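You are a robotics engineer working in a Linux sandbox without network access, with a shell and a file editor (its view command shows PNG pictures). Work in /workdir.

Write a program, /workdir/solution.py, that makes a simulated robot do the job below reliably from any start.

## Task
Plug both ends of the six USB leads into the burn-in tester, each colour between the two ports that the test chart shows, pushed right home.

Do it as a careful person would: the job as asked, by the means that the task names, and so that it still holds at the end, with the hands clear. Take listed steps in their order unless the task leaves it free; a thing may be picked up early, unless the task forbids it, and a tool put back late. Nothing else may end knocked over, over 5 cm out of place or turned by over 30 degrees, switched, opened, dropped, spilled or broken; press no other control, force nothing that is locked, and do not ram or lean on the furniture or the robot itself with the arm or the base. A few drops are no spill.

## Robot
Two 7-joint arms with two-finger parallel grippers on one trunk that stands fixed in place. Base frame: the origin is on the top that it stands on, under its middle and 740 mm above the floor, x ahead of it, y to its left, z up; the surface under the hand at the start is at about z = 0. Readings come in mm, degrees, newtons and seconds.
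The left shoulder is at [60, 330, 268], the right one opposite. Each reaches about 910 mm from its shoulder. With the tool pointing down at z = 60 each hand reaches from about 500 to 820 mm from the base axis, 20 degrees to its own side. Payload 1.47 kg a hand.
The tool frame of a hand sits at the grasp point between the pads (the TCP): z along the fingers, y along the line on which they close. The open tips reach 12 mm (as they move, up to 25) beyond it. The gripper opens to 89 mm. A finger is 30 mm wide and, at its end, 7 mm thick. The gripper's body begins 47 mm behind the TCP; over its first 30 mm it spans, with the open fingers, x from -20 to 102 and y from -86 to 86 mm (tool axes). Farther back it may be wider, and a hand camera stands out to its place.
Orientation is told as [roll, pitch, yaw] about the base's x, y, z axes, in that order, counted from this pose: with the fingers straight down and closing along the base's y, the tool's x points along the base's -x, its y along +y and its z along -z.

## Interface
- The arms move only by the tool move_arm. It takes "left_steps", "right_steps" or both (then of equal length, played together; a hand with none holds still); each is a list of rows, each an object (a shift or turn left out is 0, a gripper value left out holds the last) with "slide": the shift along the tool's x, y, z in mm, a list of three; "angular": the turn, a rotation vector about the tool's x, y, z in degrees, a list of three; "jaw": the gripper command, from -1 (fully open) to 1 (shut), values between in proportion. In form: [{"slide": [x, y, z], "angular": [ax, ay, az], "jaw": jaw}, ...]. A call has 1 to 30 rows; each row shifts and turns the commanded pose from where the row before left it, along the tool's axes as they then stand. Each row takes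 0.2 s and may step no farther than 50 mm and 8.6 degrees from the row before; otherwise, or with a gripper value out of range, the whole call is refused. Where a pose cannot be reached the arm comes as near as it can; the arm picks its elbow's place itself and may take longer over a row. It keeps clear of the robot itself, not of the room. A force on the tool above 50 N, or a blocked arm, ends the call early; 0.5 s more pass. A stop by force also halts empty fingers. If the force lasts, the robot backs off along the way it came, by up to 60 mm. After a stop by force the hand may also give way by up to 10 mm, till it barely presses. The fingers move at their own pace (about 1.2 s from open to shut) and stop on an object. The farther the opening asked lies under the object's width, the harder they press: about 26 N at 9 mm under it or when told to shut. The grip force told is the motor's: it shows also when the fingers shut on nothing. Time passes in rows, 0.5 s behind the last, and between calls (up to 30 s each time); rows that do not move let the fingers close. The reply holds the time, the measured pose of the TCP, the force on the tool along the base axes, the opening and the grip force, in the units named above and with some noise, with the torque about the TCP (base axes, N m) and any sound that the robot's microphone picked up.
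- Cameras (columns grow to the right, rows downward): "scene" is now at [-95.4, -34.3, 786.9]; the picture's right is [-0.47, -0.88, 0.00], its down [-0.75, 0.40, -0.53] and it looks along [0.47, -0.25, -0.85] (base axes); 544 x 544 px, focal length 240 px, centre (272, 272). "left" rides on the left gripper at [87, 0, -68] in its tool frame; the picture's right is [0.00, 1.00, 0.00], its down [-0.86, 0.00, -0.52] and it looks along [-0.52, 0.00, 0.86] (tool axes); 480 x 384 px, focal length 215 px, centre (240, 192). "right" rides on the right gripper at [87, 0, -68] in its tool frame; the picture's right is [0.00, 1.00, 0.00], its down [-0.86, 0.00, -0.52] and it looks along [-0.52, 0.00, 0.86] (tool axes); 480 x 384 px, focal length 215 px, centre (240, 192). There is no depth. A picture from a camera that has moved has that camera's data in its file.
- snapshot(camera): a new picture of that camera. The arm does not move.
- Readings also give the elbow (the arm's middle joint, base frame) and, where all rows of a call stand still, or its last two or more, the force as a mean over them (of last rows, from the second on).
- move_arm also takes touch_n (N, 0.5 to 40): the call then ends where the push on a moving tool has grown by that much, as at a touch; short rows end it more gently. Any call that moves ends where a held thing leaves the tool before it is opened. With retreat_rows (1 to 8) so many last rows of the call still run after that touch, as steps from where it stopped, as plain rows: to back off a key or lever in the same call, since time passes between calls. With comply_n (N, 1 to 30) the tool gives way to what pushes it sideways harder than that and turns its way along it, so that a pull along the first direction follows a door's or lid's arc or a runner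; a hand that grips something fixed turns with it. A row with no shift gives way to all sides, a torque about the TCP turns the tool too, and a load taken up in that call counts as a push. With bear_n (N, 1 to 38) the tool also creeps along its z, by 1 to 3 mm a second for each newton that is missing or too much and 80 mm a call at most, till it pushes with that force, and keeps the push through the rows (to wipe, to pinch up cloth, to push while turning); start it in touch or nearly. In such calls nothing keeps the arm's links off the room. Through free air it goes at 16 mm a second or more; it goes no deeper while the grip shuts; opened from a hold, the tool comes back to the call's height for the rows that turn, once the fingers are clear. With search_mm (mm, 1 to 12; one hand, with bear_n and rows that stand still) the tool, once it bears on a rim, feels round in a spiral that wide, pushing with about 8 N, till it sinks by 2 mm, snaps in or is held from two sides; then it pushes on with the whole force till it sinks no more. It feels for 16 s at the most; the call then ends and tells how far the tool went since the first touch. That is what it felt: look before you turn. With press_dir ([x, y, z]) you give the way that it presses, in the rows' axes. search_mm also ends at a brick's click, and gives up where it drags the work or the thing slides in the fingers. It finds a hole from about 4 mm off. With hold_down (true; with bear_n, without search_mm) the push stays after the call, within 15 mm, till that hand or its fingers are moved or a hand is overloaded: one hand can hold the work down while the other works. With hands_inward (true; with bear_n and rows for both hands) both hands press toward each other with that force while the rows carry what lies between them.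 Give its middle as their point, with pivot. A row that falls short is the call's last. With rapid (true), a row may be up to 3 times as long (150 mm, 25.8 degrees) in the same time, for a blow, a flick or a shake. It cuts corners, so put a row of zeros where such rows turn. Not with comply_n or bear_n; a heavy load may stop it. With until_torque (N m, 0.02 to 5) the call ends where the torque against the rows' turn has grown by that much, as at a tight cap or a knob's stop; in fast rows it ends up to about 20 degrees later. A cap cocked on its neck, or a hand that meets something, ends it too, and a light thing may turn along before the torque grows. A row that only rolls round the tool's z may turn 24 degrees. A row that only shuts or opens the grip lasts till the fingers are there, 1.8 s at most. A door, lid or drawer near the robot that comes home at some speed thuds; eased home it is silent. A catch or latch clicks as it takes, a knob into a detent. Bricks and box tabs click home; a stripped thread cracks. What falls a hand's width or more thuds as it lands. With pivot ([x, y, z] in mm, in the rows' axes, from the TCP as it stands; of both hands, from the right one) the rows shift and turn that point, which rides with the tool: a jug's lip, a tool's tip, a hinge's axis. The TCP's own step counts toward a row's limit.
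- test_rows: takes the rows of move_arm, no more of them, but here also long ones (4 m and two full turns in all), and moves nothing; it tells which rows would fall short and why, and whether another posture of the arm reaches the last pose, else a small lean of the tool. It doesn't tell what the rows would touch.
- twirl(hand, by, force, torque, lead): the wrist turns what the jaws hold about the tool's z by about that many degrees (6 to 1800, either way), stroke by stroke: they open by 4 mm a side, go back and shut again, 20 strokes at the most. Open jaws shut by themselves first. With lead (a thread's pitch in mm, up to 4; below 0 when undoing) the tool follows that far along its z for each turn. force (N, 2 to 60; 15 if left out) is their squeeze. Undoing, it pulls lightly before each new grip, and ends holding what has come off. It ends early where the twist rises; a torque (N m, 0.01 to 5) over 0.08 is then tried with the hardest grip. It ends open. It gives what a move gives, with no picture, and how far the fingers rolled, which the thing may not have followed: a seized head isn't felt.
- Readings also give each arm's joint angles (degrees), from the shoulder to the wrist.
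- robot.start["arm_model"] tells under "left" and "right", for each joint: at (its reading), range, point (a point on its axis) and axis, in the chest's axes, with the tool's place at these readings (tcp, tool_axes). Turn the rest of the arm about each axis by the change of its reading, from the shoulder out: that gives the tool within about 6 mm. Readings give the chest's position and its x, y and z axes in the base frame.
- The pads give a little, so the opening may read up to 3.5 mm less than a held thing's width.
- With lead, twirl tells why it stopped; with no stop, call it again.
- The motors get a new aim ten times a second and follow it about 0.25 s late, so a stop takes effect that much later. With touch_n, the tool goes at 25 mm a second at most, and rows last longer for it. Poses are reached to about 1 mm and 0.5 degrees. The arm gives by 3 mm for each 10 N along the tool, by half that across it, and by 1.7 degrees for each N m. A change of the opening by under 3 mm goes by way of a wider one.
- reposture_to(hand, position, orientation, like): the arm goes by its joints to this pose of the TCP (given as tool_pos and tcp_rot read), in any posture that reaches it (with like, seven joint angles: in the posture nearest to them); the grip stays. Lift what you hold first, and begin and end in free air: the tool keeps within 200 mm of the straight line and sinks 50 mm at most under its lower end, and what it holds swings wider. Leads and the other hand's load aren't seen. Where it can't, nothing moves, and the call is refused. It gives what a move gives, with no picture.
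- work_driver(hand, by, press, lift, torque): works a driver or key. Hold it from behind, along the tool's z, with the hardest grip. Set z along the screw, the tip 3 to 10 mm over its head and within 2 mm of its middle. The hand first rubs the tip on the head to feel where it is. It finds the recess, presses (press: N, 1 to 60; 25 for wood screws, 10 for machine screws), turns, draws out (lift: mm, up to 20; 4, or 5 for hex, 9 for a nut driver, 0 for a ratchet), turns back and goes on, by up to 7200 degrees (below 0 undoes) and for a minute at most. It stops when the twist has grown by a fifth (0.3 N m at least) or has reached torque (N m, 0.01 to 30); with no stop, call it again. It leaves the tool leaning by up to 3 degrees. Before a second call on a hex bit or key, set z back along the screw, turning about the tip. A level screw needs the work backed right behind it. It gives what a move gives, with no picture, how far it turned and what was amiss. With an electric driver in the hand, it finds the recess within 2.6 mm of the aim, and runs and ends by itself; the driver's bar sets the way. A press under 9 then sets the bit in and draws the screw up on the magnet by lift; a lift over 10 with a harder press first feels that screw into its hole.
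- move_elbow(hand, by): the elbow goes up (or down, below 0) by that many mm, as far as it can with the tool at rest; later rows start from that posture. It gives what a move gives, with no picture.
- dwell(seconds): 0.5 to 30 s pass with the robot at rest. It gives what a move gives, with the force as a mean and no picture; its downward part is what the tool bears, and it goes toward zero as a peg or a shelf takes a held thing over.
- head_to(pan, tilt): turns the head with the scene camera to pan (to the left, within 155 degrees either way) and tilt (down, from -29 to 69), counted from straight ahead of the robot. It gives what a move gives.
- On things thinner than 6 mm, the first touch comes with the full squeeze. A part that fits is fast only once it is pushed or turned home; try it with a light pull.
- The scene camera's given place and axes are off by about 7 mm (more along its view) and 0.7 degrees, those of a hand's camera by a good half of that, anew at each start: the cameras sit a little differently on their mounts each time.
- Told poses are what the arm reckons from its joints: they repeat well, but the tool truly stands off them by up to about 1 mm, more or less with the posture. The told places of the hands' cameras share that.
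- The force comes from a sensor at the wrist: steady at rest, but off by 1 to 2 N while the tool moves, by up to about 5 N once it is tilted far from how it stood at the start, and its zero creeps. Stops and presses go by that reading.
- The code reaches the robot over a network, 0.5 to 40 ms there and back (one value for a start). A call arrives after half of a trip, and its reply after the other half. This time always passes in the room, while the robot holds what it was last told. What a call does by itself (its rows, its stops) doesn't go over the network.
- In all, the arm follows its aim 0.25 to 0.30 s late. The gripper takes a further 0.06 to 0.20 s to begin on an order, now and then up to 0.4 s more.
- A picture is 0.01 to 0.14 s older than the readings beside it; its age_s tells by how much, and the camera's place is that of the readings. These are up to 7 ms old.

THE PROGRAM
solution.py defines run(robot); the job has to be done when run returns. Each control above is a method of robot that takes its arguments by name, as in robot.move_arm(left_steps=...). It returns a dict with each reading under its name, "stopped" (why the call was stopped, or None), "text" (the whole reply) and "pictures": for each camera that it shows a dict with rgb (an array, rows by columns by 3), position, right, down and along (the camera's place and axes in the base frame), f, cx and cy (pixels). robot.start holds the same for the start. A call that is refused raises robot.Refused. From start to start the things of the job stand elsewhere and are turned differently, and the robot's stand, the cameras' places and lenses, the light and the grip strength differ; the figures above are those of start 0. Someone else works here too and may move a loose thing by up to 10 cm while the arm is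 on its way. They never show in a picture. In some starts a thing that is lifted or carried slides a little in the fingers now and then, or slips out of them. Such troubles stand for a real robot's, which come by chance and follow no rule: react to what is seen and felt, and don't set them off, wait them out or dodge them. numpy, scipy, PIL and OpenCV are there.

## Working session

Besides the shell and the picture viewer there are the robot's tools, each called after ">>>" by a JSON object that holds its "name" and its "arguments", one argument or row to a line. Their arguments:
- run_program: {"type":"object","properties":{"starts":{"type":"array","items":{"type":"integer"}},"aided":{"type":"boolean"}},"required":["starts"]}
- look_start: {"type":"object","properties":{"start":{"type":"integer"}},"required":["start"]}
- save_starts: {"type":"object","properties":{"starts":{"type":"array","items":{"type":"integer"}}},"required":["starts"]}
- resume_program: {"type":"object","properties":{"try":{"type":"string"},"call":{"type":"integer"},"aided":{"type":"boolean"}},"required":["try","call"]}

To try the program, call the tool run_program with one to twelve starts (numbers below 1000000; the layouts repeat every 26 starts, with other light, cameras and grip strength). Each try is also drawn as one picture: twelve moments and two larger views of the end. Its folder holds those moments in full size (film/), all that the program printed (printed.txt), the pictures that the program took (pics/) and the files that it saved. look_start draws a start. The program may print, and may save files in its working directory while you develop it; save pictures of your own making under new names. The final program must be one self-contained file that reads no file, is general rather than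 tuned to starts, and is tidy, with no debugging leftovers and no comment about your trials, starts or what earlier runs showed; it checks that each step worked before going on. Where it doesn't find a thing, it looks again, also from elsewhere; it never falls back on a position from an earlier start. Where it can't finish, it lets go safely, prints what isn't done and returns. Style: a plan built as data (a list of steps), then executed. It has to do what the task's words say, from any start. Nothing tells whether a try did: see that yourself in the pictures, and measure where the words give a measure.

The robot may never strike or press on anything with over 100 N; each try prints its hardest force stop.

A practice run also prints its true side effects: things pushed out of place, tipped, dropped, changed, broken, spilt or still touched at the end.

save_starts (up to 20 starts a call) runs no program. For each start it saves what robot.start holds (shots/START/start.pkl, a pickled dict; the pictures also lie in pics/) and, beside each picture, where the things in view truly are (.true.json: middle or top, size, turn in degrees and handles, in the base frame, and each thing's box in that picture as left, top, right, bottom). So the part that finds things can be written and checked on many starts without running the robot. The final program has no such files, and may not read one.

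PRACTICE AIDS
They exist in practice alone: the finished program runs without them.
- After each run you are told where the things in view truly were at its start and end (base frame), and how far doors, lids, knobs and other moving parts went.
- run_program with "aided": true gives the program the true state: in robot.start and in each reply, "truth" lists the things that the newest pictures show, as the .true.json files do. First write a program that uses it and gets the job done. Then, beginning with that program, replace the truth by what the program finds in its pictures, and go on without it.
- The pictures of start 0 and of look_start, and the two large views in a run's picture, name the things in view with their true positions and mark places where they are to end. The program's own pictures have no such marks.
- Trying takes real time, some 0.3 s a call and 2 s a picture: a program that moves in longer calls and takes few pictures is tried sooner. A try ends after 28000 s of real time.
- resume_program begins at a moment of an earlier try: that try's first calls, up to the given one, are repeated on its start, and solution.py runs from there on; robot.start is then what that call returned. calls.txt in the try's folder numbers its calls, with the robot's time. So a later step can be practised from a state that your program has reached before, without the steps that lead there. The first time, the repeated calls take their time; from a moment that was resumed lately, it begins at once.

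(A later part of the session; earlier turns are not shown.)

```bash
cd /workdir && cat src/p4_tester.py src/p5_room.py src/p6a_leads.py src/p6b_plugs.py
```

```text
# ---------------------------------------------------------------- seeing the tester, the chart and the bench

# The strokes of the tester's labels, about each label's middle.
GLYPHS = {
    "1": ([(-4.5, 4.8), (0.3, 7.3), (0.3, -7)], [(-4.2, -7.1), (4.8, -7.1)]),
    "2": ([(-4.2, 4.7), (-2.7, 7), (0, 7.6), (3, 6.8), (4, 4.2), (2.7, 1.2), (-3, -3.5), (-4.7, -7), (4.7, -7)],),
    "3": ([(-4.2, 5), (-2.5, 7.2), (0, 7.6), (3, 6.8), (3.8, 4.2), (2.5, 1.5), (-0.8, 0.4), (2.8, -0.7), (4.2, -3.5),
           (3, -6.5), (0, -7.3), (-3, -6.6), (-4.5, -4.3)],),
    "4": ([(2.5, -7), (2.5, 7.3), (1.6, 7.3), (-5.3, -3.5), (5.5, -3.5)],),
    "5": ([(4, 7.4), (-3.6, 7.4), (-4.1, 0.8), (0.5, 1.8), (3.5, 0.5), (4.5, -2.5), (3.3, -6.2), (0, -7.3), (-3, -6.6), (-4.3, -4.6)],),
    "6": ([(3.8, 5.5), (2.5, 7.2), (0, 7.6), (-3, 6), (-4.3, 1), (-4, -4), (-2.3, -6.7), (0, -7.3), (3, -6.2), (4.2, -2.8),
           (3.2, 0.5), (0.3, 1.6), (-3.8, -0.8)],),
    "A": ([(-5.8, -7), (-0.1, 7.3), (1.2, 7.3), (6.8, -7)], [(-3.5, -2.7), (4.5, -2.7)]),
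    "B": ([(-5.2, 0.3), (3, 0.3), (5.3, 2), (5.7, 4.5), (4.5, 6.7), (2, 7.5), (-5.2, 7.5), (-5.2, -7.1), (3, -7.1), (5.7, -6),
           (6.6, -3.4), (5.6, -0.8), (3, 0.3)],),
    "C": ([(6.3, 4.8), (4.2, 7), (0.7, 7.7), (-3, 6.7), (-5.5, 3.8), (-6.2, 0), (-5.5, -3.6), (-3, -6.4), (0.7, -7.3),
           (4.3, -6.5), (6.6, -4)],),
    "D": ([(-5.5, 7.4), (-5.5, -7.1), (0.5, -7.1), (3.8, -6), (5.9, -3.3), (6.5, 0.2), (5.9, 3.6), (3.8, 6.3), (0.5, 7.4), (-5.5, 7.4)],),
    "E": ([(5.5, 7.4), (-5, 7.4), (-5, -7.1), (6, -7.1)], [(-5, 0.3), (4.8, 0.3)]),
    "F": ([(5.2, 7.4), (-4.5, 7.4), (-4.5, -7)], [(-4.5, -0.6), (4.9, -0.6)]),
}
LABEL_ROW = 45.0


def face_grid(scale, margin=0.0):
    """Points of the tester's top, `scale` to the mm."""
    half = TESTER_SIZE[:2] / 2 + margin
    return grid(np.arange(-half[0], half[0] + 1e-6, 1 / scale), np.arange(-half[1], half[1] + 1e-6, 1 / scale))


def draw_face(scale, blur):
    """The ink on the tester's top, on `face_grid(scale)`."""
    fine = 8
    ink = np.zeros((int(TESTER_SIZE[1]) * fine + 1, int(TESTER_SIZE[0]) * fine + 1), np.uint8)

    def pixels(points):
        return np.round((np.array(points) + TESTER_SIZE[:2] / 2) * fine).astype(np.int32)

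    for kind in (WIDE, SLIM):
        half = np.array(kind.shell[1:]) / 2 + 0.6
        for u, label in zip(PORT_COLUMNS, kind.labels):
            strokes = [pixels(np.array(stroke) + (u, np.sign(kind.row) * LABEL_ROW)) for stroke in GLYPHS[label]]
            cv2.polylines(ink, strokes, False, 255, int(3.1 * fine))
            cv2.rectangle(ink, pixels((u, kind.row) - half).tolist(), pixels((u, kind.row) + half).tolist(), 255, -1)
    every = int(round(fine / scale))
    return np.ascontiguousarray(cv2.GaussianBlur(ink.astype(np.float32) / 255, (0, 0), blur * fine)[::every, ::every])


COARSE_FACE, FINE_FACE = draw_face(0.5, 2.0), draw_face(2, 0.6)


def inkiness(rgb, size):
    """0 on a plain ground and toward 1 on dark marks narrower than `size` pixels."""
    light = rgb.max(2)
    ground = cv2.morphologyEx(cv2.blur(light, (3, 3)), cv2.MORPH_CLOSE, np.ones((size, size), np.uint8))
    return np.clip(1 - (light + 8) / (ground + 8), 0, 1)


def peak(scores):
    """The best score and its column and row, to a fraction of a pixel."""
    _, best, _, (c, r) = cv2.minMaxLoc(scores)
    place = np.array([c, r], float)
    if 0 < c < scores.shape[1] - 1 and 0 < r < scores.shape[0] - 1:
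        for axis, (a, b) in enumerate(((scores[r, c - 1], scores[r, c + 1]), (scores[r - 1, c], scores[r + 1, c]))):
            place[axis] += 0.5 * (b - a) / max(2 * best - a - b, 1e-6)
    return best, place


def search_tester(view, centre, reach, headings):
    """The tester's rough pose within reach of a place, and how well it matches (0 to 1)."""
    span = np.arange(-reach - 130, reach + 130.1, 2.0)
    points = grid(span + centre[0], span + centre[1], TESTER_SIZE[2])
    ink = cv2.GaussianBlur(inkiness(view.sample(points), 7) * cv2.erode(view.sample(points, view.free), np.ones((5, 5))), (0, 0), 0.8)
    middle, found = (len(span) - 1) / 2, []
    for angle in headings:
        turned = cv2.warpAffine(ink, cv2.getRotationMatrix2D((middle, middle), float(angle), 1), ink.shape)
        turned[::7, ::7] += 0.05    # keeps blank stretches from matching by chance
        score, place = peak(cv2.matchTemplate(turned, COARSE_FACE, cv2.TM_CCOEFF_NORMED))
        offset = turn(Z, angle) @ np.r_[(place - middle) * 2 + TESTER_SIZE[:2] / 2, 0]
        found.append((Pose(offset + (centre[0], centre[1], TESTER_SIZE[2]), turn(Z, angle)), score))
    return max(found, key=lambda pair: pair[1])


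def match_marks(view, tester, reach):
    """Labels and ports found within reach of where they should be: their places on the tester and their pixels."""
    scale, margin = 2, 12
    points = tester.out(face_grid(scale, margin))
    ink, shown = inkiness(view.sample(points), 19), view.shows(points)
    places, pixels = [], []
    for u in PORT_COLUMNS:
        for v, half_u, half_v in ((LABEL_ROW, 11, 11), (-LABEL_ROW, 11, 11), (WIDE.row, 10, 6), (SLIM.row, 9, 5)):
            c, r = int((u - half_u + 120) * scale), int((v - half_v + 60) * scale)
            w, h, spare = 2 * half_u * scale + 1, 2 * half_v * scale + 1, reach * scale
            c1, r1 = c + margin * scale, r + margin * scale
            if not shown[r1:r1 + h, c1:c1 + w].all():
                continue
            window = ink[r1 - spare:r1 + h + spare, c1 - spare:c1 + w + spare]
            score, place = peak(cv2.matchTemplate(window, FINE_FACE[r:r + h, c:c + w], cv2.TM_CCOEFF_NORMED))
            if score > (0.78 if half_v > 10 else 0.88) and np.abs(place - spare).max() < spare and window.max() > 0.3:
                places.append((u, v, 0.0))
                pixels.append(view.project(tester.out(np.r_[(u, v) + (place - spare) / scale, 0])))
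    return np.reshape(places, (-1, 3)), np.reshape(pixels, (-1, 2))


def fit_tester(views, tester, mount=None):
    """Refines the tester's pose on its marks, and the camera's mount with it if one is given.

    Gives the pose, the mount and the number of marks that agree.
    """
    free_mount, agree = mount is not None, 0
    for reach in (8, 3):
        marks = [match_marks(view, tester, reach) for view in views]
        if sum(len(places) for places, _ in marks) < 4:
            return tester, mount, 0

        def misses(x):
            pose = tester.nudged(x[:6])
            if free_mount:
                for view in views:
                    view.pose = view.told.nudged(x[6:])
            return np.concatenate([view.project(pose.out(places)) - pixels for view, (places, pixels) in zip(views, marks)])

        def residuals(x):
            pose = tester.nudged(x[:6])
            upright = np.r_[(pose.p[2] - TESTER_SIZE[2] - 0.3) / 0.8, pose.R[:2, 2] / 0.006]
            return np.r_[misses(x).ravel() / 0.3, upright, x[6:] / np.repeat([4.0, 0.5], 3)[:len(x) - 6]]

        x = least_squares(residuals, np.r_[np.zeros(6), mount if free_mount else []], loss="soft_l1", f_scale=1.5).x
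        agree = int((norm(misses(x)) < 1.2).sum())
        tester, mount = tester.nudged(x[:6]), x[6:] if free_mount else None
    return tester, mount, agree


def find_mat(views):
    """The middle of the grey work mat, from the edges that it and the green mat make with the wooden bench."""
    step, (depth, width) = 3.0, MAT_SIZE / 2
    xs, ys = np.arange(-150, 900, step), np.arange(-1100, 900, step)
    x, y, _ = np.moveaxis(grid(np.arange(-210, 210.1, step), np.arange(-600, 600.1, step)), -1, 0)
    wood = (y > -width - 54) & ~((np.abs(x) < depth) & ((np.abs(y) < width) | (y > width + 22)))
    pattern, scores = np.gradient(cv2.GaussianBlur(wood.astype(np.float32), (0, 0), 1.5)), 0
    for view in views:
        rgb = view.sample(grid(xs, ys)) + 10
        shown = cv2.erode(view.sample(grid(xs, ys), view.free), np.ones((7, 7)))
        warmth = cv2.GaussianBlur(np.log(rgb[..., 0] / rgb[..., 2]), (0, 0), 1)
        for slope, wanted in zip(np.gradient(warmth), pattern):
            scores = scores + cv2.matchTemplate(np.clip(slope, -0.15, 0.15) * shown, wanted, cv2.TM_CCORR)
    score, (column, row) = peak(scores)
    return np.array([xs[0] + 210 + column * step, ys[0] + 600 + row * step, 0.0]), score


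CHART_COLUMNS = (np.arange(6) - 2.5) * 61.0
CHART_ROWS = {WIDE: (244.0, 221.5), SLIM: (134.0, 155.0)}    # heights of a row's labels and of its coloured blocks


def chart_pose(foot, angle=0.0):
    return Pose(foot, turn(Z, angle - 90) @ turn(X, 90 - CHART_LEAN))


def find_chart(view, near):
    """The chart's pose, from its two rows of labels, and how well they match (0 to 1)."""
    ink = np.zeros((640, 1440), np.uint8)
    for kind, (height, _) in CHART_ROWS.items():
        for u, label in zip(CHART_COLUMNS, kind.labels):
            strokes = [np.int32((np.array(stroke) * 1.22 + (u + 180, height - 106)) * 4) for stroke in GLYPHS[label]]
            cv2.polylines(ink, strokes, False, 255, 15)
    ink = cv2.GaussianBlur(ink.astype(np.float32), (0, 0), 6)[::8, ::8]
    rows = np.flatnonzero(ink.max(1) > 20)
    points, found = grid(np.arange(-300, 300, 2.0), 106 + 2.0 * rows), []
    for back in np.arange(-60, 61, 2.0):
        for angle in np.arange(-8, 8.1, 1.0):
            pose = chart_pose(near + back * X, angle)
            light = view.sample(pose.out(points)).max(2) + 10
            score, (column, _) = peak(cv2.matchTemplate(-light / cv2.blur(light, (31, 1)), ink[rows], cv2.TM_CCOEFF_NORMED))
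            found.append((pose.shifted(pose.R[:, 0] * (2 * column - 120)), score))
    return max(found, key=lambda pair: pair[1])


def read_chart(view, chart):
    """For each colour and kind of plug the column of its port, or None if the picture leaves a doubt."""
    inks = np.log([(1.5, 0.38, 0.36), (1.6, 1.3, 0.45), (0.38, 0.9, 0.48), (0.38, 0.62, 1.1), (1.6, 1.5, 1.45), (0.33, 0.32, 0.32)])
    ports = {}
    for kind, (label_height, height) in CHART_ROWS.items():
        patch = grid(np.arange(-5, 5.1), np.arange(-1.5, 1.6))
        blocks = [chart.out(patch + (u, height, 0)) for u in CHART_COLUMNS]
        grounds = [chart.out(patch + (u + 24, label_height, 0)) for u in CHART_COLUMNS]
        if not all(view.shows(points).all() for points in blocks + grounds):
            return None
        seen = np.log([view.sample(a).mean((0, 1)) / view.sample(b).mean((0, 1)) + 0.05 for a, b in zip(blocks, grounds)])
        unlike = norm(inks[:, None] - seen)
        columns = linear_sum_assignment(unlike)[1]
        if (unlike.argmin(0)[columns] != np.arange(6)).any():
            return None
        ports.update({(colour, kind): int(column) for colour, column in zip(COLOURS, columns)})
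    return ports


# ---------------------------------------------------------------- seeing the leads

def ramp(x, low, high):
    return np.clip((x - low) / (high - low), 0, 1)


def camera_tint(views, mat):
    """The colour cast of a camera, from the grey mat."""
    points = mat + grid(np.arange(-160, 161, 8.0), np.arange(-270, 271, 8.0))
    rgb = np.concatenate([view.sample(points)[view.shows(points)] for view in views]) + 1
    return np.median(rgb / rgb[:, 1:2], axis=0).astype(np.float32)


def bench_pixels(view, room):
    """1 where a picture shows the bench's top, 0 where the hand, the tester, the chart or the wall is before it."""
    rays = view.ray(grid(np.arange(view.rgb.shape[1]), np.arange(view.rgb.shape[0]))[..., :2]).astype(np.float32)
    hidden = (rays[..., 2] > -0.1) | (view.pose.p[1] - rays[..., 1] * view.pose.p[2] / np.minimum(rays[..., 2], -0.1) < room.wall_y + 8)
    for pose, low, high in ((room.tester, (-121.5, -61.5, -50), (121.5, 61.5, 1)), (room.chart, (-213, -4, -3), (213, 310, 1))):
        origin, local = pose.into(view.pose.p), rays @ pose.R + 1e-9
        a, b = (low - origin) / local, (high - origin) / local
        hidden |= np.maximum(np.minimum(a, b).max(2), 0) < np.maximum(a, b).min(2)
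    return view.free * ~hidden


def likeness(view, colour, tint, size):
    """How much each pixel looks like a lead of that colour, 0 to 1; `size` pixels is about a plug's length."""
    rgb = cv2.GaussianBlur(view.rgb, (0, 0), 0.6)
    rgb = rgb / (1 + (tint - 1) * ramp(rgb.min(2, keepdims=True), 250, 215))
    r, g, b = np.moveaxis(rgb / (rgb.max(2, keepdims=True) + 8), -1, 0)
    if colour == "red":
        like = ramp(r - g - 0.7 * np.abs(g - b), 0.14, 0.42)
    elif colour == "yellow":
        like = ramp(np.minimum(g - b - 1.3 * (r - g), 2 * (r - g) + 0.3), 0.04, 0.26) * ramp(r - b, 0.15, 0.35)
    elif colour == "green":
        like = ramp(g - np.maximum(r, b) - 0.4 * np.maximum(b - r, 0), 0.06, 0.24)
    elif colour == "blue":
        like = ramp(b - np.maximum(r, g), 0.03, 0.3)
    else:
        light, square = rgb[..., 1] + 4, np.ones((int(size), int(size)))
        wipe, stricter = (cv2.MORPH_OPEN, np.maximum) if colour == "white" else (cv2.MORPH_CLOSE, np.minimum)
        filled = light[tuple(ndimage.distance_transform_edt(view.bench == 0, None, False, True))]
        usual = cv2.medianBlur(np.minimum(filled, 255).astype(np.uint8), 2 * int(size) + 1) + 0.5
        ground = np.where(view.bench > 0, stricter(usual, cv2.morphologyEx(filled, wipe, square)), cv2.morphologyEx(light, wipe, square))
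        tinted = np.maximum.reduce([r - b, 2 * (b - r), 2 * (g - r), 1.5 * (r - g)])
        like = ramp(tinted, 0.45, 0.22) * ramp(light / ground, *((1.08, 1.4) if colour == "white" else (0.9, 0.62)))
    return (like * view.free).astype(np.float32)


@dataclass
class Lead:
    """A loose lead as it lies: its cable from the slim to the wide plug, and the plugs' rough poses by kind."""
    colour: str
    path: np.ndarray
    plugs: dict
    shown: np.ndarray    # how well the colour shows along the path


def plug_pattern(kind, angle, step):
    """Weights that answer to a plug lying flat with that heading, and not to a mere cable or patch."""
    x, y, _ = np.moveaxis(grid(*[np.arange(-36, 36.1, step)] * 2) @ turn(Z, angle), -1, 0)
    length, width, _ = np.array(kind.body) / 2
    body = np.maximum(np.abs(x) - length, np.abs(y) - width)
    tail = np.maximum(np.abs(x + length + 9) - 9, np.abs(y) - 2.5)
    inside = ramp(body, 1, -1) + ramp(tail, 1, -1) * ramp(body, -1, 1)
    around = ramp(np.minimum(body, tail - 1), 1, 3) * ramp(np.minimum(body, tail), 9, 7) * (np.abs(y) > 4)
    return (inside / inside.sum() - around / around.sum()).astype(np.float32)


def find_lead(colour, like, seen, points):
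    """The lead in a map of its colour's likeness over bench points, or None. It may run on where nothing is seen."""
    step, (rows, columns) = points[0, 1, 0] - points[0, 0, 0], like.shape
    angles = np.arange(0, 360, 15)
    answers = {kind: np.stack([cv2.filter2D(like, -1, plug_pattern(kind, a, step)).ravel() for a in angles]) for kind in (SLIM, WIDE)}
    best = {kind: answer.max(0) for kind, answer in answers.items()}
    plug = np.maximum(best[SLIM], best[WIDE])
    cost = np.where(seen, 1.1 - np.minimum(2 * like, 0.8 + 0.2 * like), 0.4).ravel()
    index, hops = np.arange(like.size).reshape(like.shape)[2:-2, 2:-2].ravel(), []
    for down, right in ((0, 1), (1, 0), (1, 1), (1, -1), (1, 2), (1, -2), (2, 1), (2, -1)):
        other = index + down * columns + right
        hops.append((np.hypot(down, right) * step * (cost[index] + cost[other]) / 2, index, other))
    weights, first, second = map(np.concatenate, zip(*hops))
    graph, flat = sparse.csr_matrix((weights, (first, second)), (like.size, like.size)), points.reshape(-1, 3)
    peaks = np.flatnonzero((plug == ndimage.maximum_filter(plug.reshape(rows, columns), 15).ravel()) & (plug > 0.25))
    found = []
    for start in peaks[np.argsort(-plug[peaks])][:4]:
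        spent, before = dijkstra(graph, False, start, True, limit=160)
        before = np.where(before < 0, np.arange(like.size), before)
        length, back = norm(flat - flat[before]), before
        for _ in range(9):
            length, back = length + length[back], back[back]
        merit = plug[start] + np.where(seen.ravel(), plug, 0.1) - spent / 130 - np.maximum(np.abs(length - 272) - 12, 0) / 60
        trail = [int(np.argmax(merit))]
        while trail[-1] != start:
            trail.append(before[trail[-1]])
        found.append((merit.max(), trail))
    if not found or max(found)[0] < 0:
        return None
    trail = max(found)[1]
    if best[WIDE][trail[0]] - 0.7 * best[SLIM][trail[0]] > best[WIDE][trail[-1]] - 0.7 * best[SLIM][trail[-1]]:
        trail.reverse()
    path = ndimage.gaussian_filter1d(flat[trail], 2, axis=0, mode="nearest")
    plugs = {kind: Pose(flat[trail[end]], turn(Z, heading(path[end] - path[inner]))) for kind, end, inner in ((SLIM, 0, 9), (WIDE, -1, -10))}
    return Lead(colour, path, plugs, like.ravel()[trail])


def find_leads(views, colours, tint, room, mat):
    """The loose leads of some colours, from pictures of the whole bench."""
    points = grid(np.arange(-30, mat[0] + 340, 2.0), np.arange(room.wall_y, room.clutter_y + 90, 2.0), 4.0)
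    weights = [(view.sample(points, view.bench) > 0.99) * (300 / norm(points - view.pose.p)) ** 6 for view in views]
    total, leads = sum(weights), {}
    for colour in colours:
        like = sum(weight * view.sample(points, likeness(view, colour, tint, 22)) for view, weight in zip(views, weights))
        lead = find_lead(colour, (like / (total + 1e-3)).astype(np.float32), total > 0.01, points)
        if lead is not None:
            leads[colour] = lead
    return leads


# ---------------------------------------------------------------- seeing a plug
# A plug's pose has its origin where the shell leaves the body, x toward the tip and y across the width.

def box_edges(size, middle, skip_rear=False):
    """Points along a box's edges, with the normals of the two faces that meet there."""
    rows, half = [], np.array(size) / 2
    for along, (a, b) in zip((X, Y, Z), ((Y, Z), (X, Z), (X, Y))):
        count = max(1, round(size @ along / 3))
        for first, second in ((s * a, t * b) for s in (-1, 1) for t in (-1, 1)):
            if not (skip_rear and first[0] < 0):
                rows += [(middle * X + half * (first + second + k * along), first, second) for k in (np.arange(count) * 2 + 1) / count - 1]
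    return np.float32(rows).transpose(1, 0, 2)


class PlugShape:
    def __init__(self, kind):
        length = kind.body[0]
        body, shell = box_edges(np.array(kind.body) - 2, -length / 2), box_edges(kind.shell, kind.shell[0] / 2, True)
        self.kind, self.on_body = kind, np.r_[np.ones(body.shape[1]), np.zeros(shell.shape[1])].astype(np.float32)
        self.points, self.first, self.second = np.concatenate([body, shell], 1)
        self.tail = np.float32([(-length - d, 0, 0) for d in (2.5, 5, 7.5, 10)])
        self.radii = np.float32(np.r_[self.on_body, np.repeat([3.0, 2.8, 2.6, 2.4], 2)])    # of the edges and the tail
        self.girth = len(self.points) / 2 + 8
        self.core = np.float32([(-length * a, kind.body[1] * b, 0) for a in (0.15, 0.38, 0.62, 0.85) for b in (-0.3, 0, 0.3)])


SHAPES = {kind: PlugShape(kind) for kind in (WIDE, SLIM)}


class Evidence:
    """A picture prepared for judging poses of a plug of one colour."""

    def __init__(self, view, like):
        self.view, self.like = view, like
        image = np.dstack([np.log(view.rgb + 12), like]).astype(np.float32)
        self.images = {reach: cv2.GaussianBlur(image, (0, 0), 0.6 * reach) for reach in (3.0, 1.7, 1.0)}

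    def score(self, shape, places, axes, reach):
        """For each pose, how well its edges and its colour agree with the picture, about 0 to 1."""
        view = self.view
        axes, places = (view.pose.R.T @ axes).astype(np.float32), view.pose.into(places).astype(np.float32)
        eye = -np.einsum("ni,nij->nj", places, axes)

        def project(points):
            local = axes @ points.T + places[..., None]
            return (local[:, 0] + 1j * local[:, 1]) * (np.float32(view.f) / local[:, 2]) + np.complex64(complex(*view.centre))

        def read(image, pixels):
            return cv2.remap(image, np.ascontiguousarray(pixels, np.complex64).view(np.float32).reshape(*pixels.shape, 2), None, cv2.INTER_LINEAR)

        a, b = ((eye @ n.T - (shape.points * n).sum(1)) / norm(eye)[:, None] for n in (shape.first, shape.second))
        pixels, tail = project(shape.points), project(shape.tail)
        run = project(shape.points + np.cross(shape.first, shape.second)) - pixels
        scale, across = np.float32(view.f) / places[:, 2:], 1j * np.exp(1j * np.angle(tail[:, :1] - tail[:, -1:]))
        sides = np.tile(np.hstack([across, -across]), len(shape.tail))
        outline, length, on_body = (np.hstack([part, np.ones(sides.shape, np.float32)])
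                                    for part in (a * b < 0, np.minimum(np.abs(run) / scale, 1), shape.on_body + 0 * a))
        crease = np.hstack([ramp(np.minimum(a, b), 0.12, 0.35), np.zeros(sides.shape, np.float32)])
        outward = np.hstack([1j * np.sign(a) * run / (np.abs(run) + 1e-6), sides])
        pixels = np.hstack([pixels, tail.repeat(2, 1)]) + outward * outline * scale * shape.radii
        step = read(self.images[reach], pixels - reach * outward) - read(self.images[reach], pixels + reach * outward)
        contrast = np.sqrt(np.einsum("nki,nki->nk", step[..., :3], step[..., :3]))
        edge = contrast / (contrast + 0.35)
        agreement = outline * (edge - 0.3 + on_body * (0.5 * step[..., 3] - 0.1)) + 0.5 * crease * (edge - 0.25)
        core = project(shape.core)
        filled = 0.4 + (np.sqrt(read(self.like, core)) - 0.4) * read(view.free, core)
        return ((0.15 * outline + (agreement - 0.15 * outline) * read(view.free, pixels)) * length).sum(1) / shape.girth + 0.25 * filled.mean(1)


def plug_places(evidence, points, count):
    """Those of a block of points (planes, rows, columns) that the pictures show inside a plug-sized spot."""
    answers, flat = [], points.reshape(-1, *points.shape[2:])
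    for item in evidence:
        scale = item.view.f / norm(points.mean((0, 1, 2)) - item.view.pose.p)
        spot = cv2.GaussianBlur(item.like, (0, 0), 4.5 * scale) - 0.6 * cv2.GaussianBlur(item.like, (0, 0), 14 * scale)
        answers.append(np.where(item.view.shows(flat), item.view.sample(flat, spot), 0.15).reshape(points.shape[:3]))
    answer = 0.3 * np.min(answers, 0) + 0.7 * np.mean(answers, 0)
    peaks = (answer == ndimage.maximum_filter(answer, 7)) & (answer > max(0.16, 0.6 * answer.max()))
    return points[peaks][np.argsort(-answer[peaks])][:count]


def lowest_point(kind, places, axes):
    """The height of the lowest corner for poses of a plug."""
    rise = axes[..., 2, :]
    return places[..., 2] + np.minimum(-rise[..., 0] * kind.body[0] - np.abs(rise) @ kind.body, rise[..., 0] * kind.shell[0] - np.abs(rise) @ kind.shell) / 2


def climb(merit, kind, places, axes, stages, freedom=np.ones(6)):
    """Improves poses by ever finer random trials; a stage is (poses kept, rounds, mm, pixels). Gives the best and its merit."""
    random, middle, trials = np.random.default_rng(0), kind.body[0] * 0.4, 48
    centres, merits = places - axes[..., 0] * middle, merit(places, axes, stages[0][3])
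    shares = np.log(9.5 / np.arange(1, 10))
    for keep, rounds, mm, reach in stages:
        chosen, merits = [], merits.copy()
        while len(chosen) < keep and merits.max() > -9:
            chosen.append(np.argmax(merits))
            merits[(np.abs(np.einsum("nij,ij->nj", axes, axes[chosen[-1]])).min(1) > np.cos(mm / 5)) & (axes[..., 0] @ axes[chosen[-1], :, 0] > 0)
                   & (norm(centres - centres[chosen[-1]]) < 2 * mm)] = -10
        centres, axes = centres[chosen], axes[chosen]
        spread = np.tile(np.diag(mm * freedom * (1, 1, 1, 0.1, 0.07, 0.07) + 1e-6) ** 2, (len(chosen), 1, 1))
        for _ in range(rounds):
            moves = random.normal(size=(len(chosen), trials, 6)) @ np.linalg.cholesky(spread).transpose(0, 2, 1)
            turned = (axes[:, None] @ Rotation.from_rotvec(moves[..., 3:].reshape(-1, 3)).as_matrix().reshape(-1, trials, 3, 3)).reshape(-1, 3, 3)
            shifted = (centres[:, None] + moves[..., :3] @ axes.transpose(0, 2, 1)).reshape(-1, 3)
            order = np.argsort(-merit(shifted + turned[..., 0] * middle, turned, reach).reshape(-1, trials))
            best = np.take_along_axis(moves, order[:, :len(shares), None], 1)
            move = shares @ best / shares.sum()
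            spread = 0.6 * spread + 0.4 * np.einsum("k,nki,nkj->nij", shares / shares.sum(), best, best)
            centres, axes = centres + np.einsum("nij,nj->ni", axes, move[:, :3]), axes @ Rotation.from_rotvec(move[:, 3:]).as_matrix()
        merits = merit(centres + axes[..., 0] * middle, axes, reach)
    i = np.argmax(merits)
    return Pose(centres[i] + axes[i, :, 0] * middle, axes[i]), float(merits[i])


PLUG_TURNS = np.array([turn(Z, yaw) @ turn(Y, dip) @ turn(X, roll) for dip, every in ((-25, 30), (0, 15), (25, 20), (50, 30), (75, 60))
                       for yaw in range(0, 360, every) for roll in (-45, 0, 45, 90)])


def find_plug(evidence, kind, points, flatness):
    """A plug among some points: its pose, z upward, and its merit. `flatness` is the bonus for lying flat."""
    def merit(places, axes, reach):
        low = lowest_point(kind, places, axes) + 1
        return np.mean([item.score(SHAPES[kind], places, axes, reach) for item in evidence], 0) - 0.03 * np.maximum(-low - 1, 0) \
            - 0.03 * ramp(low, 1, 5) - flatness * np.tanh(4 * norm(axes[:, :2, 2]))

    spots = plug_places(evidence, points, 3)
    if not len(spots):
        return None, 0.0
    axes = np.tile(PLUG_TURNS, (len(spots), 1, 1))
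    places = spots.repeat(len(PLUG_TURNS), 0) + axes[..., 0] * kind.body[0] / 2
    pose, best = climb(merit, kind, places, axes, ((24, 6, 2.5, 3.0), (12, 12, 1.4, 1.7), (6, 18, 0.8, 1.0)))
    return (pose if pose.R[2, 2] > 0 else pose @ Pose(R=turn(X, 180))), best
```

```bash
cd /workdir && cat exp.py harness.py t_g.py mkstate.py build.sh logs.py show.py trc.py truth.py
```

```text
def truth_pose(c,k):
    g=TRUTH[f'{c} {k.name} plug']; G=Pose(g['centre'],turn(Z,g['yaw']+(90 if k is WIDE else -90))@turn(Y,90-g['tilt']))
    return G@Pose([(k.body[0]-k.shell[0])/2,0,0])
def desc(P): return '%s head %.0f dip %.0f roll %.0f'%(P.p,heading(P.R[:,0]),-np.degrees(np.arcsin(P.R[2,0])),np.degrees(np.arcsin(P.R[2,1])))
def pick(b,plug,kind,grasps,after=()):
    arm=b.arm; arm.grip(kind.body[1]+10)
    for a,g in enumerate(grasps):
        held=g.inverse()@plug
        try: arm.go(g.shifted(200*Z),then=[g]+[p@held.inverse() for p in after]); break
        except NoWay: continue
    else: raise NoWay('no grasp')
    arm.move(g.shifted(22*Z),settle=2); arm.look()
    if arm.move(g.shifted(-2.5*Z),mm=3,touch=3): arm.shift(1.5*Z)
    else: arm.move(g)
    w=arm.grip(0); held=squared(arm.pose.inverse()@plug); arm.look()
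    print('  pick no',a,'w',w,'dz %.1f'%(arm.pose.p[2]-g.p[2]))
    if abs(w-kind.body[1])>2: raise Trouble('bad grip')
    return held
def regrip(b,held):
    arm,left=b.arm,b.left; b.room.left_hand_in=True
    turned=HANDOVER@Pose(R=turn(Y,60)); ax=hand_axes(0,80); g=Pose((-14,0,-5)-ax@LOW_CORNER,ax)
    arm.go(HANDOVER@held.inverse(),then=[turned@g],height=440)
    left.swing(0); left.move(HANDOVER@left.GRIP); arm.look(); w=left.grip(0); f=arm.force; arm.grip(24); arm.shift(30*Z)
    left.move(turned@left.GRIP); arm.move((turned@g).shifted(25*Z),turned@g,mm=10,settle=2); arm.look(); w2=arm.grip(0); f2=arm.force; held=squared(arm.pose.inverse()@turned)
    left.grip(24); left.move(left.aim@left.BACK); left.move(HANDOVER@left.GRIP@left.BACK); left.swing(left.SWING); b.room.left_hand_in=False; arm.look()
    print('  regrip',w,f,w2,f2,'call',b.robot.n); return held
def insert(b,c,kind,held):
    arm=b.arm; T=b.room.tester; port=port_pose(T,kind,b.columns[c,kind]); home=port@held.inverse(); L=kind.shell[0]
    depth=lambda:L-T.into((arm.pose@held).p)[2]
    arm.move(home.shifted((L+4)*Z),settle=2); arm.look()
    arm.move(home.shifted((L-6)*Z),mm=2,touch=4); d0=depth()
    if d0<2.5: arm.press(-Z,12,rows=3,search_mm=4)
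    d1=depth(); arm.heard=[]; arm.press(-Z,22); d2=depth()
    print('  insert %.1f %.1f %.1f'%(d0,d1,d2),arm.heard,'off',port.into((arm.pose@held).p)[1:]); arm.look()
    arm.grip(kind.body[1]+9); arm.aim=arm.pose
    arm.shift(-25*arm.aim.R[:,2]+25*port.R[:,2]+10*Z,mm=15); arm.look(); arm.shift(150*Z+10*port.R[:,2]); arm.aim=arm.pose
    b.room.plugged.append((PORT_COLUMNS[b.columns[c,kind]],kind.row))
def one(b,c,lead,D,az=0):
    arm=b.arm; T=b.room.tester; TAG[0]=c+' slim'
    plug,m,_=b.locate_plug(c,SLIM,lead.plugs[SLIM].p,180,flatness=.1); print(c,desc(plug),round(m,2),'call',b.robot.n)
    port=port_pose(T,SLIM,b.columns[c,SLIM]); out=turn(Z,az)@T.R[:,1]; land=port.p*(1,1,0)+D*out; Rl=turn(Z,heading(-out))@turn(Y,70)
    held=pick(b,plug,SLIM,[plug@Pose((-24,0,23),hand_axes(f)) for f in (0,)],[plug.shifted(200*Z)])
    arm.shift(200*Z); held=regrip(b,held)
    way=[p@held.inverse() for p in (Pose(land-60*out+400*Z,Rl),Pose(land-60*out+170*Z,Rl),port.shifted(50*Z),port)]
    arm.go(way[0],then=way[1:],height=420); arm.rest(1); b.robot.snapshot(camera='scene'); print('  hang',Pose((arm.pose@held).p,turn(Z,heading(out))).into(TRUTH[c+' wide plug']['centre']),TRUTH[c+' wide plug']['tilt'])
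    arm.move(*way[1:3],mm=15,degrees=6)
    insert(b,c,SLIM,held); TAG[0]=c+' wide'
    plug,m,_=b.locate_plug(c,WIDE,land,heading(out),reach=70,top=90); tr(c)
    print('  landed D',D,T.into(plug.p)-T.into(port.p),desc(plug),round(m,2),'call',b.robot.n)
    port=port_pose(T,WIDE,b.columns[c,WIDE]); way=[plug.shifted(60*Z),port.shifted(60*Z+30*port.R[:,2]),port.shifted(30*Z),port]
    if plug.R[:,2]@(out+Z)<0: plug=plug@Pose(R=turn(X,180))
    held=pick(b,plug,WIDE,[grasp_pose(plug,WIDE,a) for a in (30,35,25,40,20)],way)
    arm.move(*[p@held.inverse() for p in way[:-1]],mm=15,degrees=6)
    insert(b,c,WIDE,held); tr(c+' wide')
def run(robot):
    robot=Spy(robot); b=Bench(robot)
    for f in (b.park_left_arm,b.find_tester,b.calibrate,b.read_chart):
        TAG[0]=f.__name__; f()
    T=b.room.tester; TAG[0]='over'; leads=b.survey_leads(COLOURS); print('SURVEY',robot.n)
    for c,D in (('yellow',170),('white',150),('black',130),('green',170),('red',150),('blue',170)):
        try: one(b,c,leads[c],D)
        except NoWay as e:
            print('  NOWAY',e,traceback.extract_tb(e.__traceback__)[1].line[:60])
            if b.arm.opening<17: return
import pickle, time, traceback
np.set_printoptions(precision=1, suppress=True, linewidth=200)
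LOG=[]; TRUTH={}; TAG=['']
class Spy:
    def __init__(s, r): s.r=r; s.start=r.start; s.Refused=r.Refused; s.note(r.start); s.t=0
    def note(s, d):
        for t in d.get('truth',[]) or []: TRUTH[t['name']]=t
        s.t=d.get('time_s',getattr(s,'t',0))
    def __getattr__(s, n):
        f=getattr(s.r,n)
        def g(**k):
            d=f(**k); s.note(d); s.last=d; s.n=s.__dict__.get('n',0)+1
            if 'right_tool_pos' in d:
                with open('trace.txt','a') as o: print(s.n,round(s.t,1),TAG[0],n,{a:(len(b) if 'steps' in a else np.round(b,1).tolist()) for a,b in k.items() if a not in('hand','press_dir')},'->',d['right_tool_pos'],d['right_tcp_rot'],'q',[round(a) for a in d['right_joint angles']],'F',d.get('right_mean force',d['right_wrist_force']),'w',d['right_width'],d.get('heard',''),d.get('stopped') or '',{a:b for a,b in d.items() if not a.startswith(('left','right','chest','head','text','truth','pictures','time_s','stopped','heard'))} or '',file=o)
            if d.get('stopped') and 'as much as was asked' not in d['stopped'] and 'search_mm' not in k: print('  STOP',round(s.t),n,d['stopped'][:150],d.get('right_tool_pos'),[round(a) for a in d.get('right_joint angles',[])],d.get('right_wrist_force'))
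            if n=='reposture_to' and np.abs(np.array(d['right_joint angles'])-k['like']).max()>25: print('  REPOSTURE off',np.round(k['like']),np.round(d['right_joint angles']))
            return d
        return g
_look=Arm.look
def _logged(self):
    v=_look(self); d=self.robot.last
    room=self.room; P=lambda p:None if p is None else (p.p,p.R)
    LOG.append(dict(pictures={'right':dict(d['pictures']['right'],rgb=None)},truth=d.get('truth'),cam='right',tag=TAG[0]+' %d'%self.robot.t,reply={k:x for k,x in self.reply.items() if k.startswith('right')},
        shift=self.camera_shift,mount=self.mount,free=np.packbits(v.free>0),tester=P(room.tester),chart=P(room.chart),wall=room.wall_y,plugged=list(room.plugged)))
    v.index=len(LOG)-1
    with open('log.pkls','ab') as f: pickle.dump(LOG[-1],f)
    return v
Arm.look=_logged
def tr(*keys):
    for n,t in TRUTH.items():
        if any(k in n for k in keys) and 'lead' not in n: print('   T',n,t['centre'],t.get('yaw'),t.get('tilt'),t.get('foot_top_z'))
def resumed(robot, run, start):
    """Bench from an earlier run's log (embedded by mkstate.py)."""
    S=pickle.loads(STATE); robot=Spy(robot); now=robot.dwell(seconds=.5); robot.start=S['start']
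    b=Bench.__new__(Bench); b.robot=robot; d=S['log']
    b.room=Room(d['wall'],d['wall']+654,0.,Pose(*d['chart']),Pose(*d['tester']),d['plugged']); b.mat=S['mat']
    b.arm=Arm(robot,b.room); b.arm.reply=now; b.arm.aim=b.arm.pose; b.arm.mount=d['mount']
    b.columns={(c,k):k.labels.index(l) for k,ls in ((WIDE,'123456'),(SLIM,'CAEBFD')) for c,l in zip(COLOURS,ls)}
    return b
from logs import *
import sys
from multiprocessing import Pool
TS={0:(344,-332,-91),1:(352,-297,-58),2:(414,-199,-105),3:(402,-368,-91),4:(246,-449,-90),5:(396,-334,-74),8:(266,-314,-87),9:(285,-163,-93),10:(342,-187,-57),11:(401,-240,-113),20:(352,-428,-95)}
G=Pose((10.5,-16.7,0),np.column_stack([X,-Z,Y]))
def hold(a,back,under): ax=hand_axes(0,90-a); return Pose((-back,0,under)-ax@LOW_CORNER,ax)
def job(s):
    st=pickle.load(open('shots/%d/start.pkl'%s,'rb')); mat=find_mat([View(p) for p in st['pictures'].values()])[0]
    T=Pose((*TS[s][:2],50),turn(Z,TS[s][2])); R=Room(mat[1]-347,mat[1]+307,0.,chart_pose(mat+185*X),T,[])
    KR,KL=Kinematics(st,'right'),Kinematics(st,'left'); q0=np.radians([0,0,0,120,0,50,0]); az=heading(T.p-KL.base); out=[s]
    def L(z,dip,back=0):
        P=Pose(T.p*(1,1,0)+z*Z,turn(Z,az-90)@turn(Y,dip)); q,m=KL.solve(np.radians([[-az,0,0,135,0,-50,-90-dip]]),P@G@Pose((0,0,-back)),15)
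        c,r=KL.balls(q,7.); R.other_arm=(c[0],r); return P,np.degrees(q[0]).round().astype(int)
    def best(way,op=22.):
        q=KR.postures(way[0],q0,200); g=KR.follow(q,way[0],[(way,False)],R,op)[1]; return int(g.max(initial=-99))
    out+=[L(440,0,90)[1][[1,3,5]].tolist(),L(245,50)[1][[1,3,5]].tolist()]
    P,_=L(440,0); out+=['give',best([P@Pose((-24,0,22),hand_axes(0,0))]),best([P@Pose((-24,0,22),hand_axes(180,0))])]
    for z in (440,390):
        P,_=L(z,50); W=Pose(P.p+55*toward(az+90)-210*Z,turn(Z,az+90)@turn(Y,90))
        out+=['hang',[best([W.shifted(30*W.R[:,2])@hold(a,17,-7),W@hold(a,17,-7)],28.) for a in (20,30)]]
    P,_=L(245,50)
    out+=['wide',[[best([port_pose(T,WIDE,c).shifted(k*(30*Z+15*T.R[:,1]))@hold(a,17,-7) for k in (1,0)]) for c in (0,2,5)] for a in (20,30)]]
    out+=['slim',[[best([P.shifted(25*Z)@hold(a,14,-5),P@hold(a,14,-5)]) for a in (10,20)]]]
    R.other_arm=None
    out+=[[[best([P@hold(a,14,-5)]+[port_pose(T,SLIM,c).shifted(k*(30*Z-15*T.R[:,1]))@hold(a,14,-5) for k in (1,0)],12.) for c in (0,2,5)] for a in (3,10,20)]]
    return out
for o in Pool(2).map(job,TS): print(*o)
import sys,re
from logs import *
L=load(sys.argv[1]); s=int(re.search(r'start(\d+)',sys.argv[1]).group(1))
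st=pickle.load(open(f'shots/{s}/start.pkl','rb')); mat=find_mat([View(p) for p in st['pictures'].values()])[0]
st['pictures']={'right':{'position':st['pictures']['right']['position']}}; st.pop('text',0); st.pop('truth',0)
d={k:v for k,v in L[int(sys.argv[2]) if len(sys.argv)>2 else -1].items() if k in('wall','chart','tester','plugged','mount')}
open('state.py','w').write('STATE=%r\n'%pickle.dumps(dict(start=st,log=d,mat=mat)))
#!/bin/bash
# build.sh [extra files]: concatenates src parts
cd /workdir; cat src/p*.py > lib.py; cat src/p*.py "$@" > solution.py
import pickle,glob
from lib import *
def load(prefix):
    run=sorted(glob.glob('runs/%s'%prefix) or glob.glob('runs/%s*'%prefix))[-1]; L=[]
    with open(run+'/log.pkls','rb') as f:
        while True:
            try: L.append(pickle.load(f))
            except EOFError: break
    files=sorted(glob.glob(run+'/pics/*_right.png'),key=lambda f:int(f.split('/')[-1].split('_')[0]))[-len(L):]
    for d,f in zip(L,files):
        if d['pictures']['right']['rgb'] is None: d['pictures']['right']=Lazy(d['pictures']['right'],file=f)
    return L
class Lazy(dict):
    def __getitem__(s,k): return cv2.imread(s.get('file'))[...,::-1].copy() if k=='rgb' else s.get(k)
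def view(d,mount=None):
    v=View(d['pictures']['right'],d['shift'],d['mount'] if mount is None else mount)
    v.free=np.unpackbits(d['free']).reshape(384,480).astype(np.float32); return v
def room(d):
    r=Room(d['wall'],d['wall']+654,0.,Pose(*d['chart']),d['tester'] and Pose(*d['tester']),d['plugged']); return r
def save(f,im): cv2.imwrite(f,np.clip(im[...,::-1] if im.ndim==3 else im,0,255).astype(np.uint8))
np.set_printoptions(precision=1, suppress=True, linewidth=200)
import sys
from logs import *
L=load(sys.argv[1])
cols=int(sys.argv[2]);s=float(sys.argv[3]); idx=[]
for a in sys.argv[4:]:
    if ':' in a: i,j=a.split(':'); idx+=list(range(len(L)))[int(i or 0):int(j) if j else None]
    elif a.lstrip('-').isdigit(): idx.append(int(a)%len(L))
    else: idx+=[k for k,d in enumerate(L) if a in d['tag']]
ims=[]
for k in idx or range(len(L)):
    d=L[k];im=d['pictures']['right']['rgb'][...,::-1].copy()
    im=cv2.resize(im,(int(480*s),int(384*s)),interpolation=cv2.INTER_CUBIC if s>=1 else cv2.INTER_AREA)
    cv2.putText(im,f"{k} {d['tag']}",(3,14),0,.5,(255,0,255),1); ims.append(im)
while len(ims)%cols: ims.append(ims[0]*0)
cv2.imwrite('tmp/a.png',np.vstack([np.hstack(ims[i:i+cols]) for i in range(0,len(ims),cols)]))
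import sys,re,glob
for l in open(sorted(glob.glob('runs/%s'%sys.argv[1]))[-1]+'/trace.txt'):
    l=re.sub(r"\.\d\b","",l) if len(sys.argv)<3 else l
    l=l.replace("'right_steps'","n").replace("'position': ","").replace("'orientation': ","").replace(", ",",").replace("move_arm","mv").replace("'","")
    print(l.rstrip()[:230])
import json,glob,pickle
def truth(s):
    d={}
    for f in glob.glob(f'shots/{s}/pics/*.true.json'):
        for t in json.load(open(f))['things']: d[t['name']]=t
    return d
```

View /workdir/start0/pics/000_scene.png

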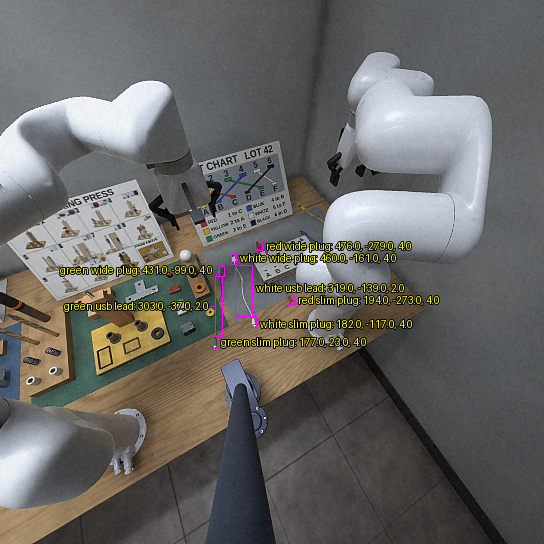

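```bash
cd /workdir && cat t_leads.py; ls runs; ls tmp | head -50
```

```text
from logs import *
import sys,time
COL={'red':(255,0,0),'yellow':(255,255,0),'green':(0,255,0),'blue':(0,128,255),'white':(255,255,255),'black':(255,0,255)}
def show(V,leads,mat,R):
    pts=grid(np.arange(mat[0]+340,mat[0]-340,-1.6),np.arange(mat[1]+380,mat[1]-380,-1.6),4).transpose(1,0,2)
    W=[(v.sample(pts,v.bench)>0.99)*(300/norm(pts-v.pose.p))**6 for v in V]
    im=(sum(w[...,None]*v.sample(pts) for v,w in zip(V,W))/(sum(W)[...,None]+1e-3)).astype(np.uint8).copy()
    P=lambda p:np.int32(np.c_[(mat[1]+380-p[:,1])/1.6,(mat[0]+340-p[:,0])/1.6])
    for c,l in leads.items():
        for q in P(l.path[::5]): cv2.circle(im,q.tolist(),1,COL[c])
        for k,p in l.plugs.items(): cv2.circle(im,P(p.p[None])[0].tolist(),13 if k is WIDE else 8,COL[c])
    return im
if __name__=='__main__':
  ims=[]
  for run in sorted(glob.glob('runs/'+sys.argv[1]+'*')):
    A=load(run[5:]); L=[d for d in A if d['tag'].startswith('over')][:6]; V=[view(d) for d in L]
    if not L: continue
    T={t['name']:t for d in A for t in d['truth'] or []}; R=room(L[0]); t=time.time()
    for v in V: v.bench=bench_pixels(v,R)
    mat=np.array([R.chart.p[0]-188,R.wall_y+347,0]); tint=camera_tint(V,mat)
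    leads=find_leads(V,COLOURS,tint,R,mat); out=[]
    for c in COLOURS:
        for k in (WIDE,SLIM):
            g=T.get(f'{c} {k.name} plug')
            out.append('--' if c not in leads else '?' if not g else '%d/%d'%(norm(leads[c].plugs[k].p+toward(g['yaw']+(90 if k is WIDE else -90))*k.shell[0]/2-g['centre']),wrap(heading(leads[c].plugs[k].R[:,0])-g['yaw']-(90 if k is WIDE else -90))))
    print(run,round(time.time()-t,1),*out); ims.append(show(V,leads,mat,R))
  while len(ims)%4: ims.append(ims[0]*0)
  save('tmp/a.png',np.vstack([np.hstack([cv2.resize(i,(475,425)) for i in ims[i:i+4]]) for i in range(0,len(ims),4)]))
003_start2
004_start2
005_start2
006_start2
007_start2
008_start0
009_start1
009_start3
009_start4
009_start6
009_start8
009_start9
010_start15
010_start20
010_start9
011_start20
012_start20
013_start0
013_start1
013_start10
013_start11
013_start2
013_start3
013_start4
013_start5
013_start6
013_start7
013_start8
013_start9
014_start1
014_start10
014_start7
015_start1
015_start10
a.png
b.png
mosaics.png
p2_old.py
p3_old.py
p6_old.py
plug_all.txt
plug_flat.txt
```

```bash
cd /workdir && export OMP_NUM_THREADS=1 OPENBLAS_NUM_THREADS=1 && ./build.sh && python t_leads.py 013_
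```

```text
runs/013_start0 3.3 1/0 1/0 1/-1 2/-1 1/0 0/0 0/0 1/-2 3/0 2/-3 1/-1 0/-3
runs/013_start1 3.2 1/0 1/-8 0/-2 2/1 2/0 1/0 1/-6 0/-1 1/-1 2/-1 271/-175 269/160
runs/013_start10 3.3 2/-2 1/-1 1/3 1/-1 2/-4 1/-6 1/0 1/0 1/0 1/-3 1/-6 3/2
runs/013_start11 3.4 1/-1 1/-1 0/0 0/-4 1/-1 1/-2 1/2 2/-3 4/-2 0/0 4/-13 ?
runs/013_start2 3.3 0/-1 2/-3 1/-1 2/-2 1/2 0/-1 1/-1 1/-1 1/0 1/-3 2/-6 2/2
runs/013_start3 3.2 1/-3 1/-4 1/-2 3/0 1/2 3/0 1/-3 1/1 2/-5 0/-2 4/-11 19/-2
runs/013_start4 3.2 1/1 0/1 2/-3 1/1 1/1 1/1 1/0 1/-1 2/-2 2/-3 5/-14 8/2
runs/013_start5 3.5 1/-2 0/-1 1/-4 1/0 1/-2 0/-2 2/-2 2/-2 1/-2 2/0 4/-10 1/-3
runs/013_start7 3.4 1/-2 1/-2 2/-4 2/0 2/-1 1/-2 1/-2 0/-2 1/0 3/0 270/-174 269/163
runs/013_start8 3.3 1/1 1/0 1/-2 1/1 1/-1 0/-4 0/0 0/-1 0/2 2/-2 3/-11 2/-5
runs/013_start9 3.4 0/0 1/0 1/-2 2/-3 1/0 3/-2 1/0 1/-1 0/-3 0/1 1/-6 1/1
```

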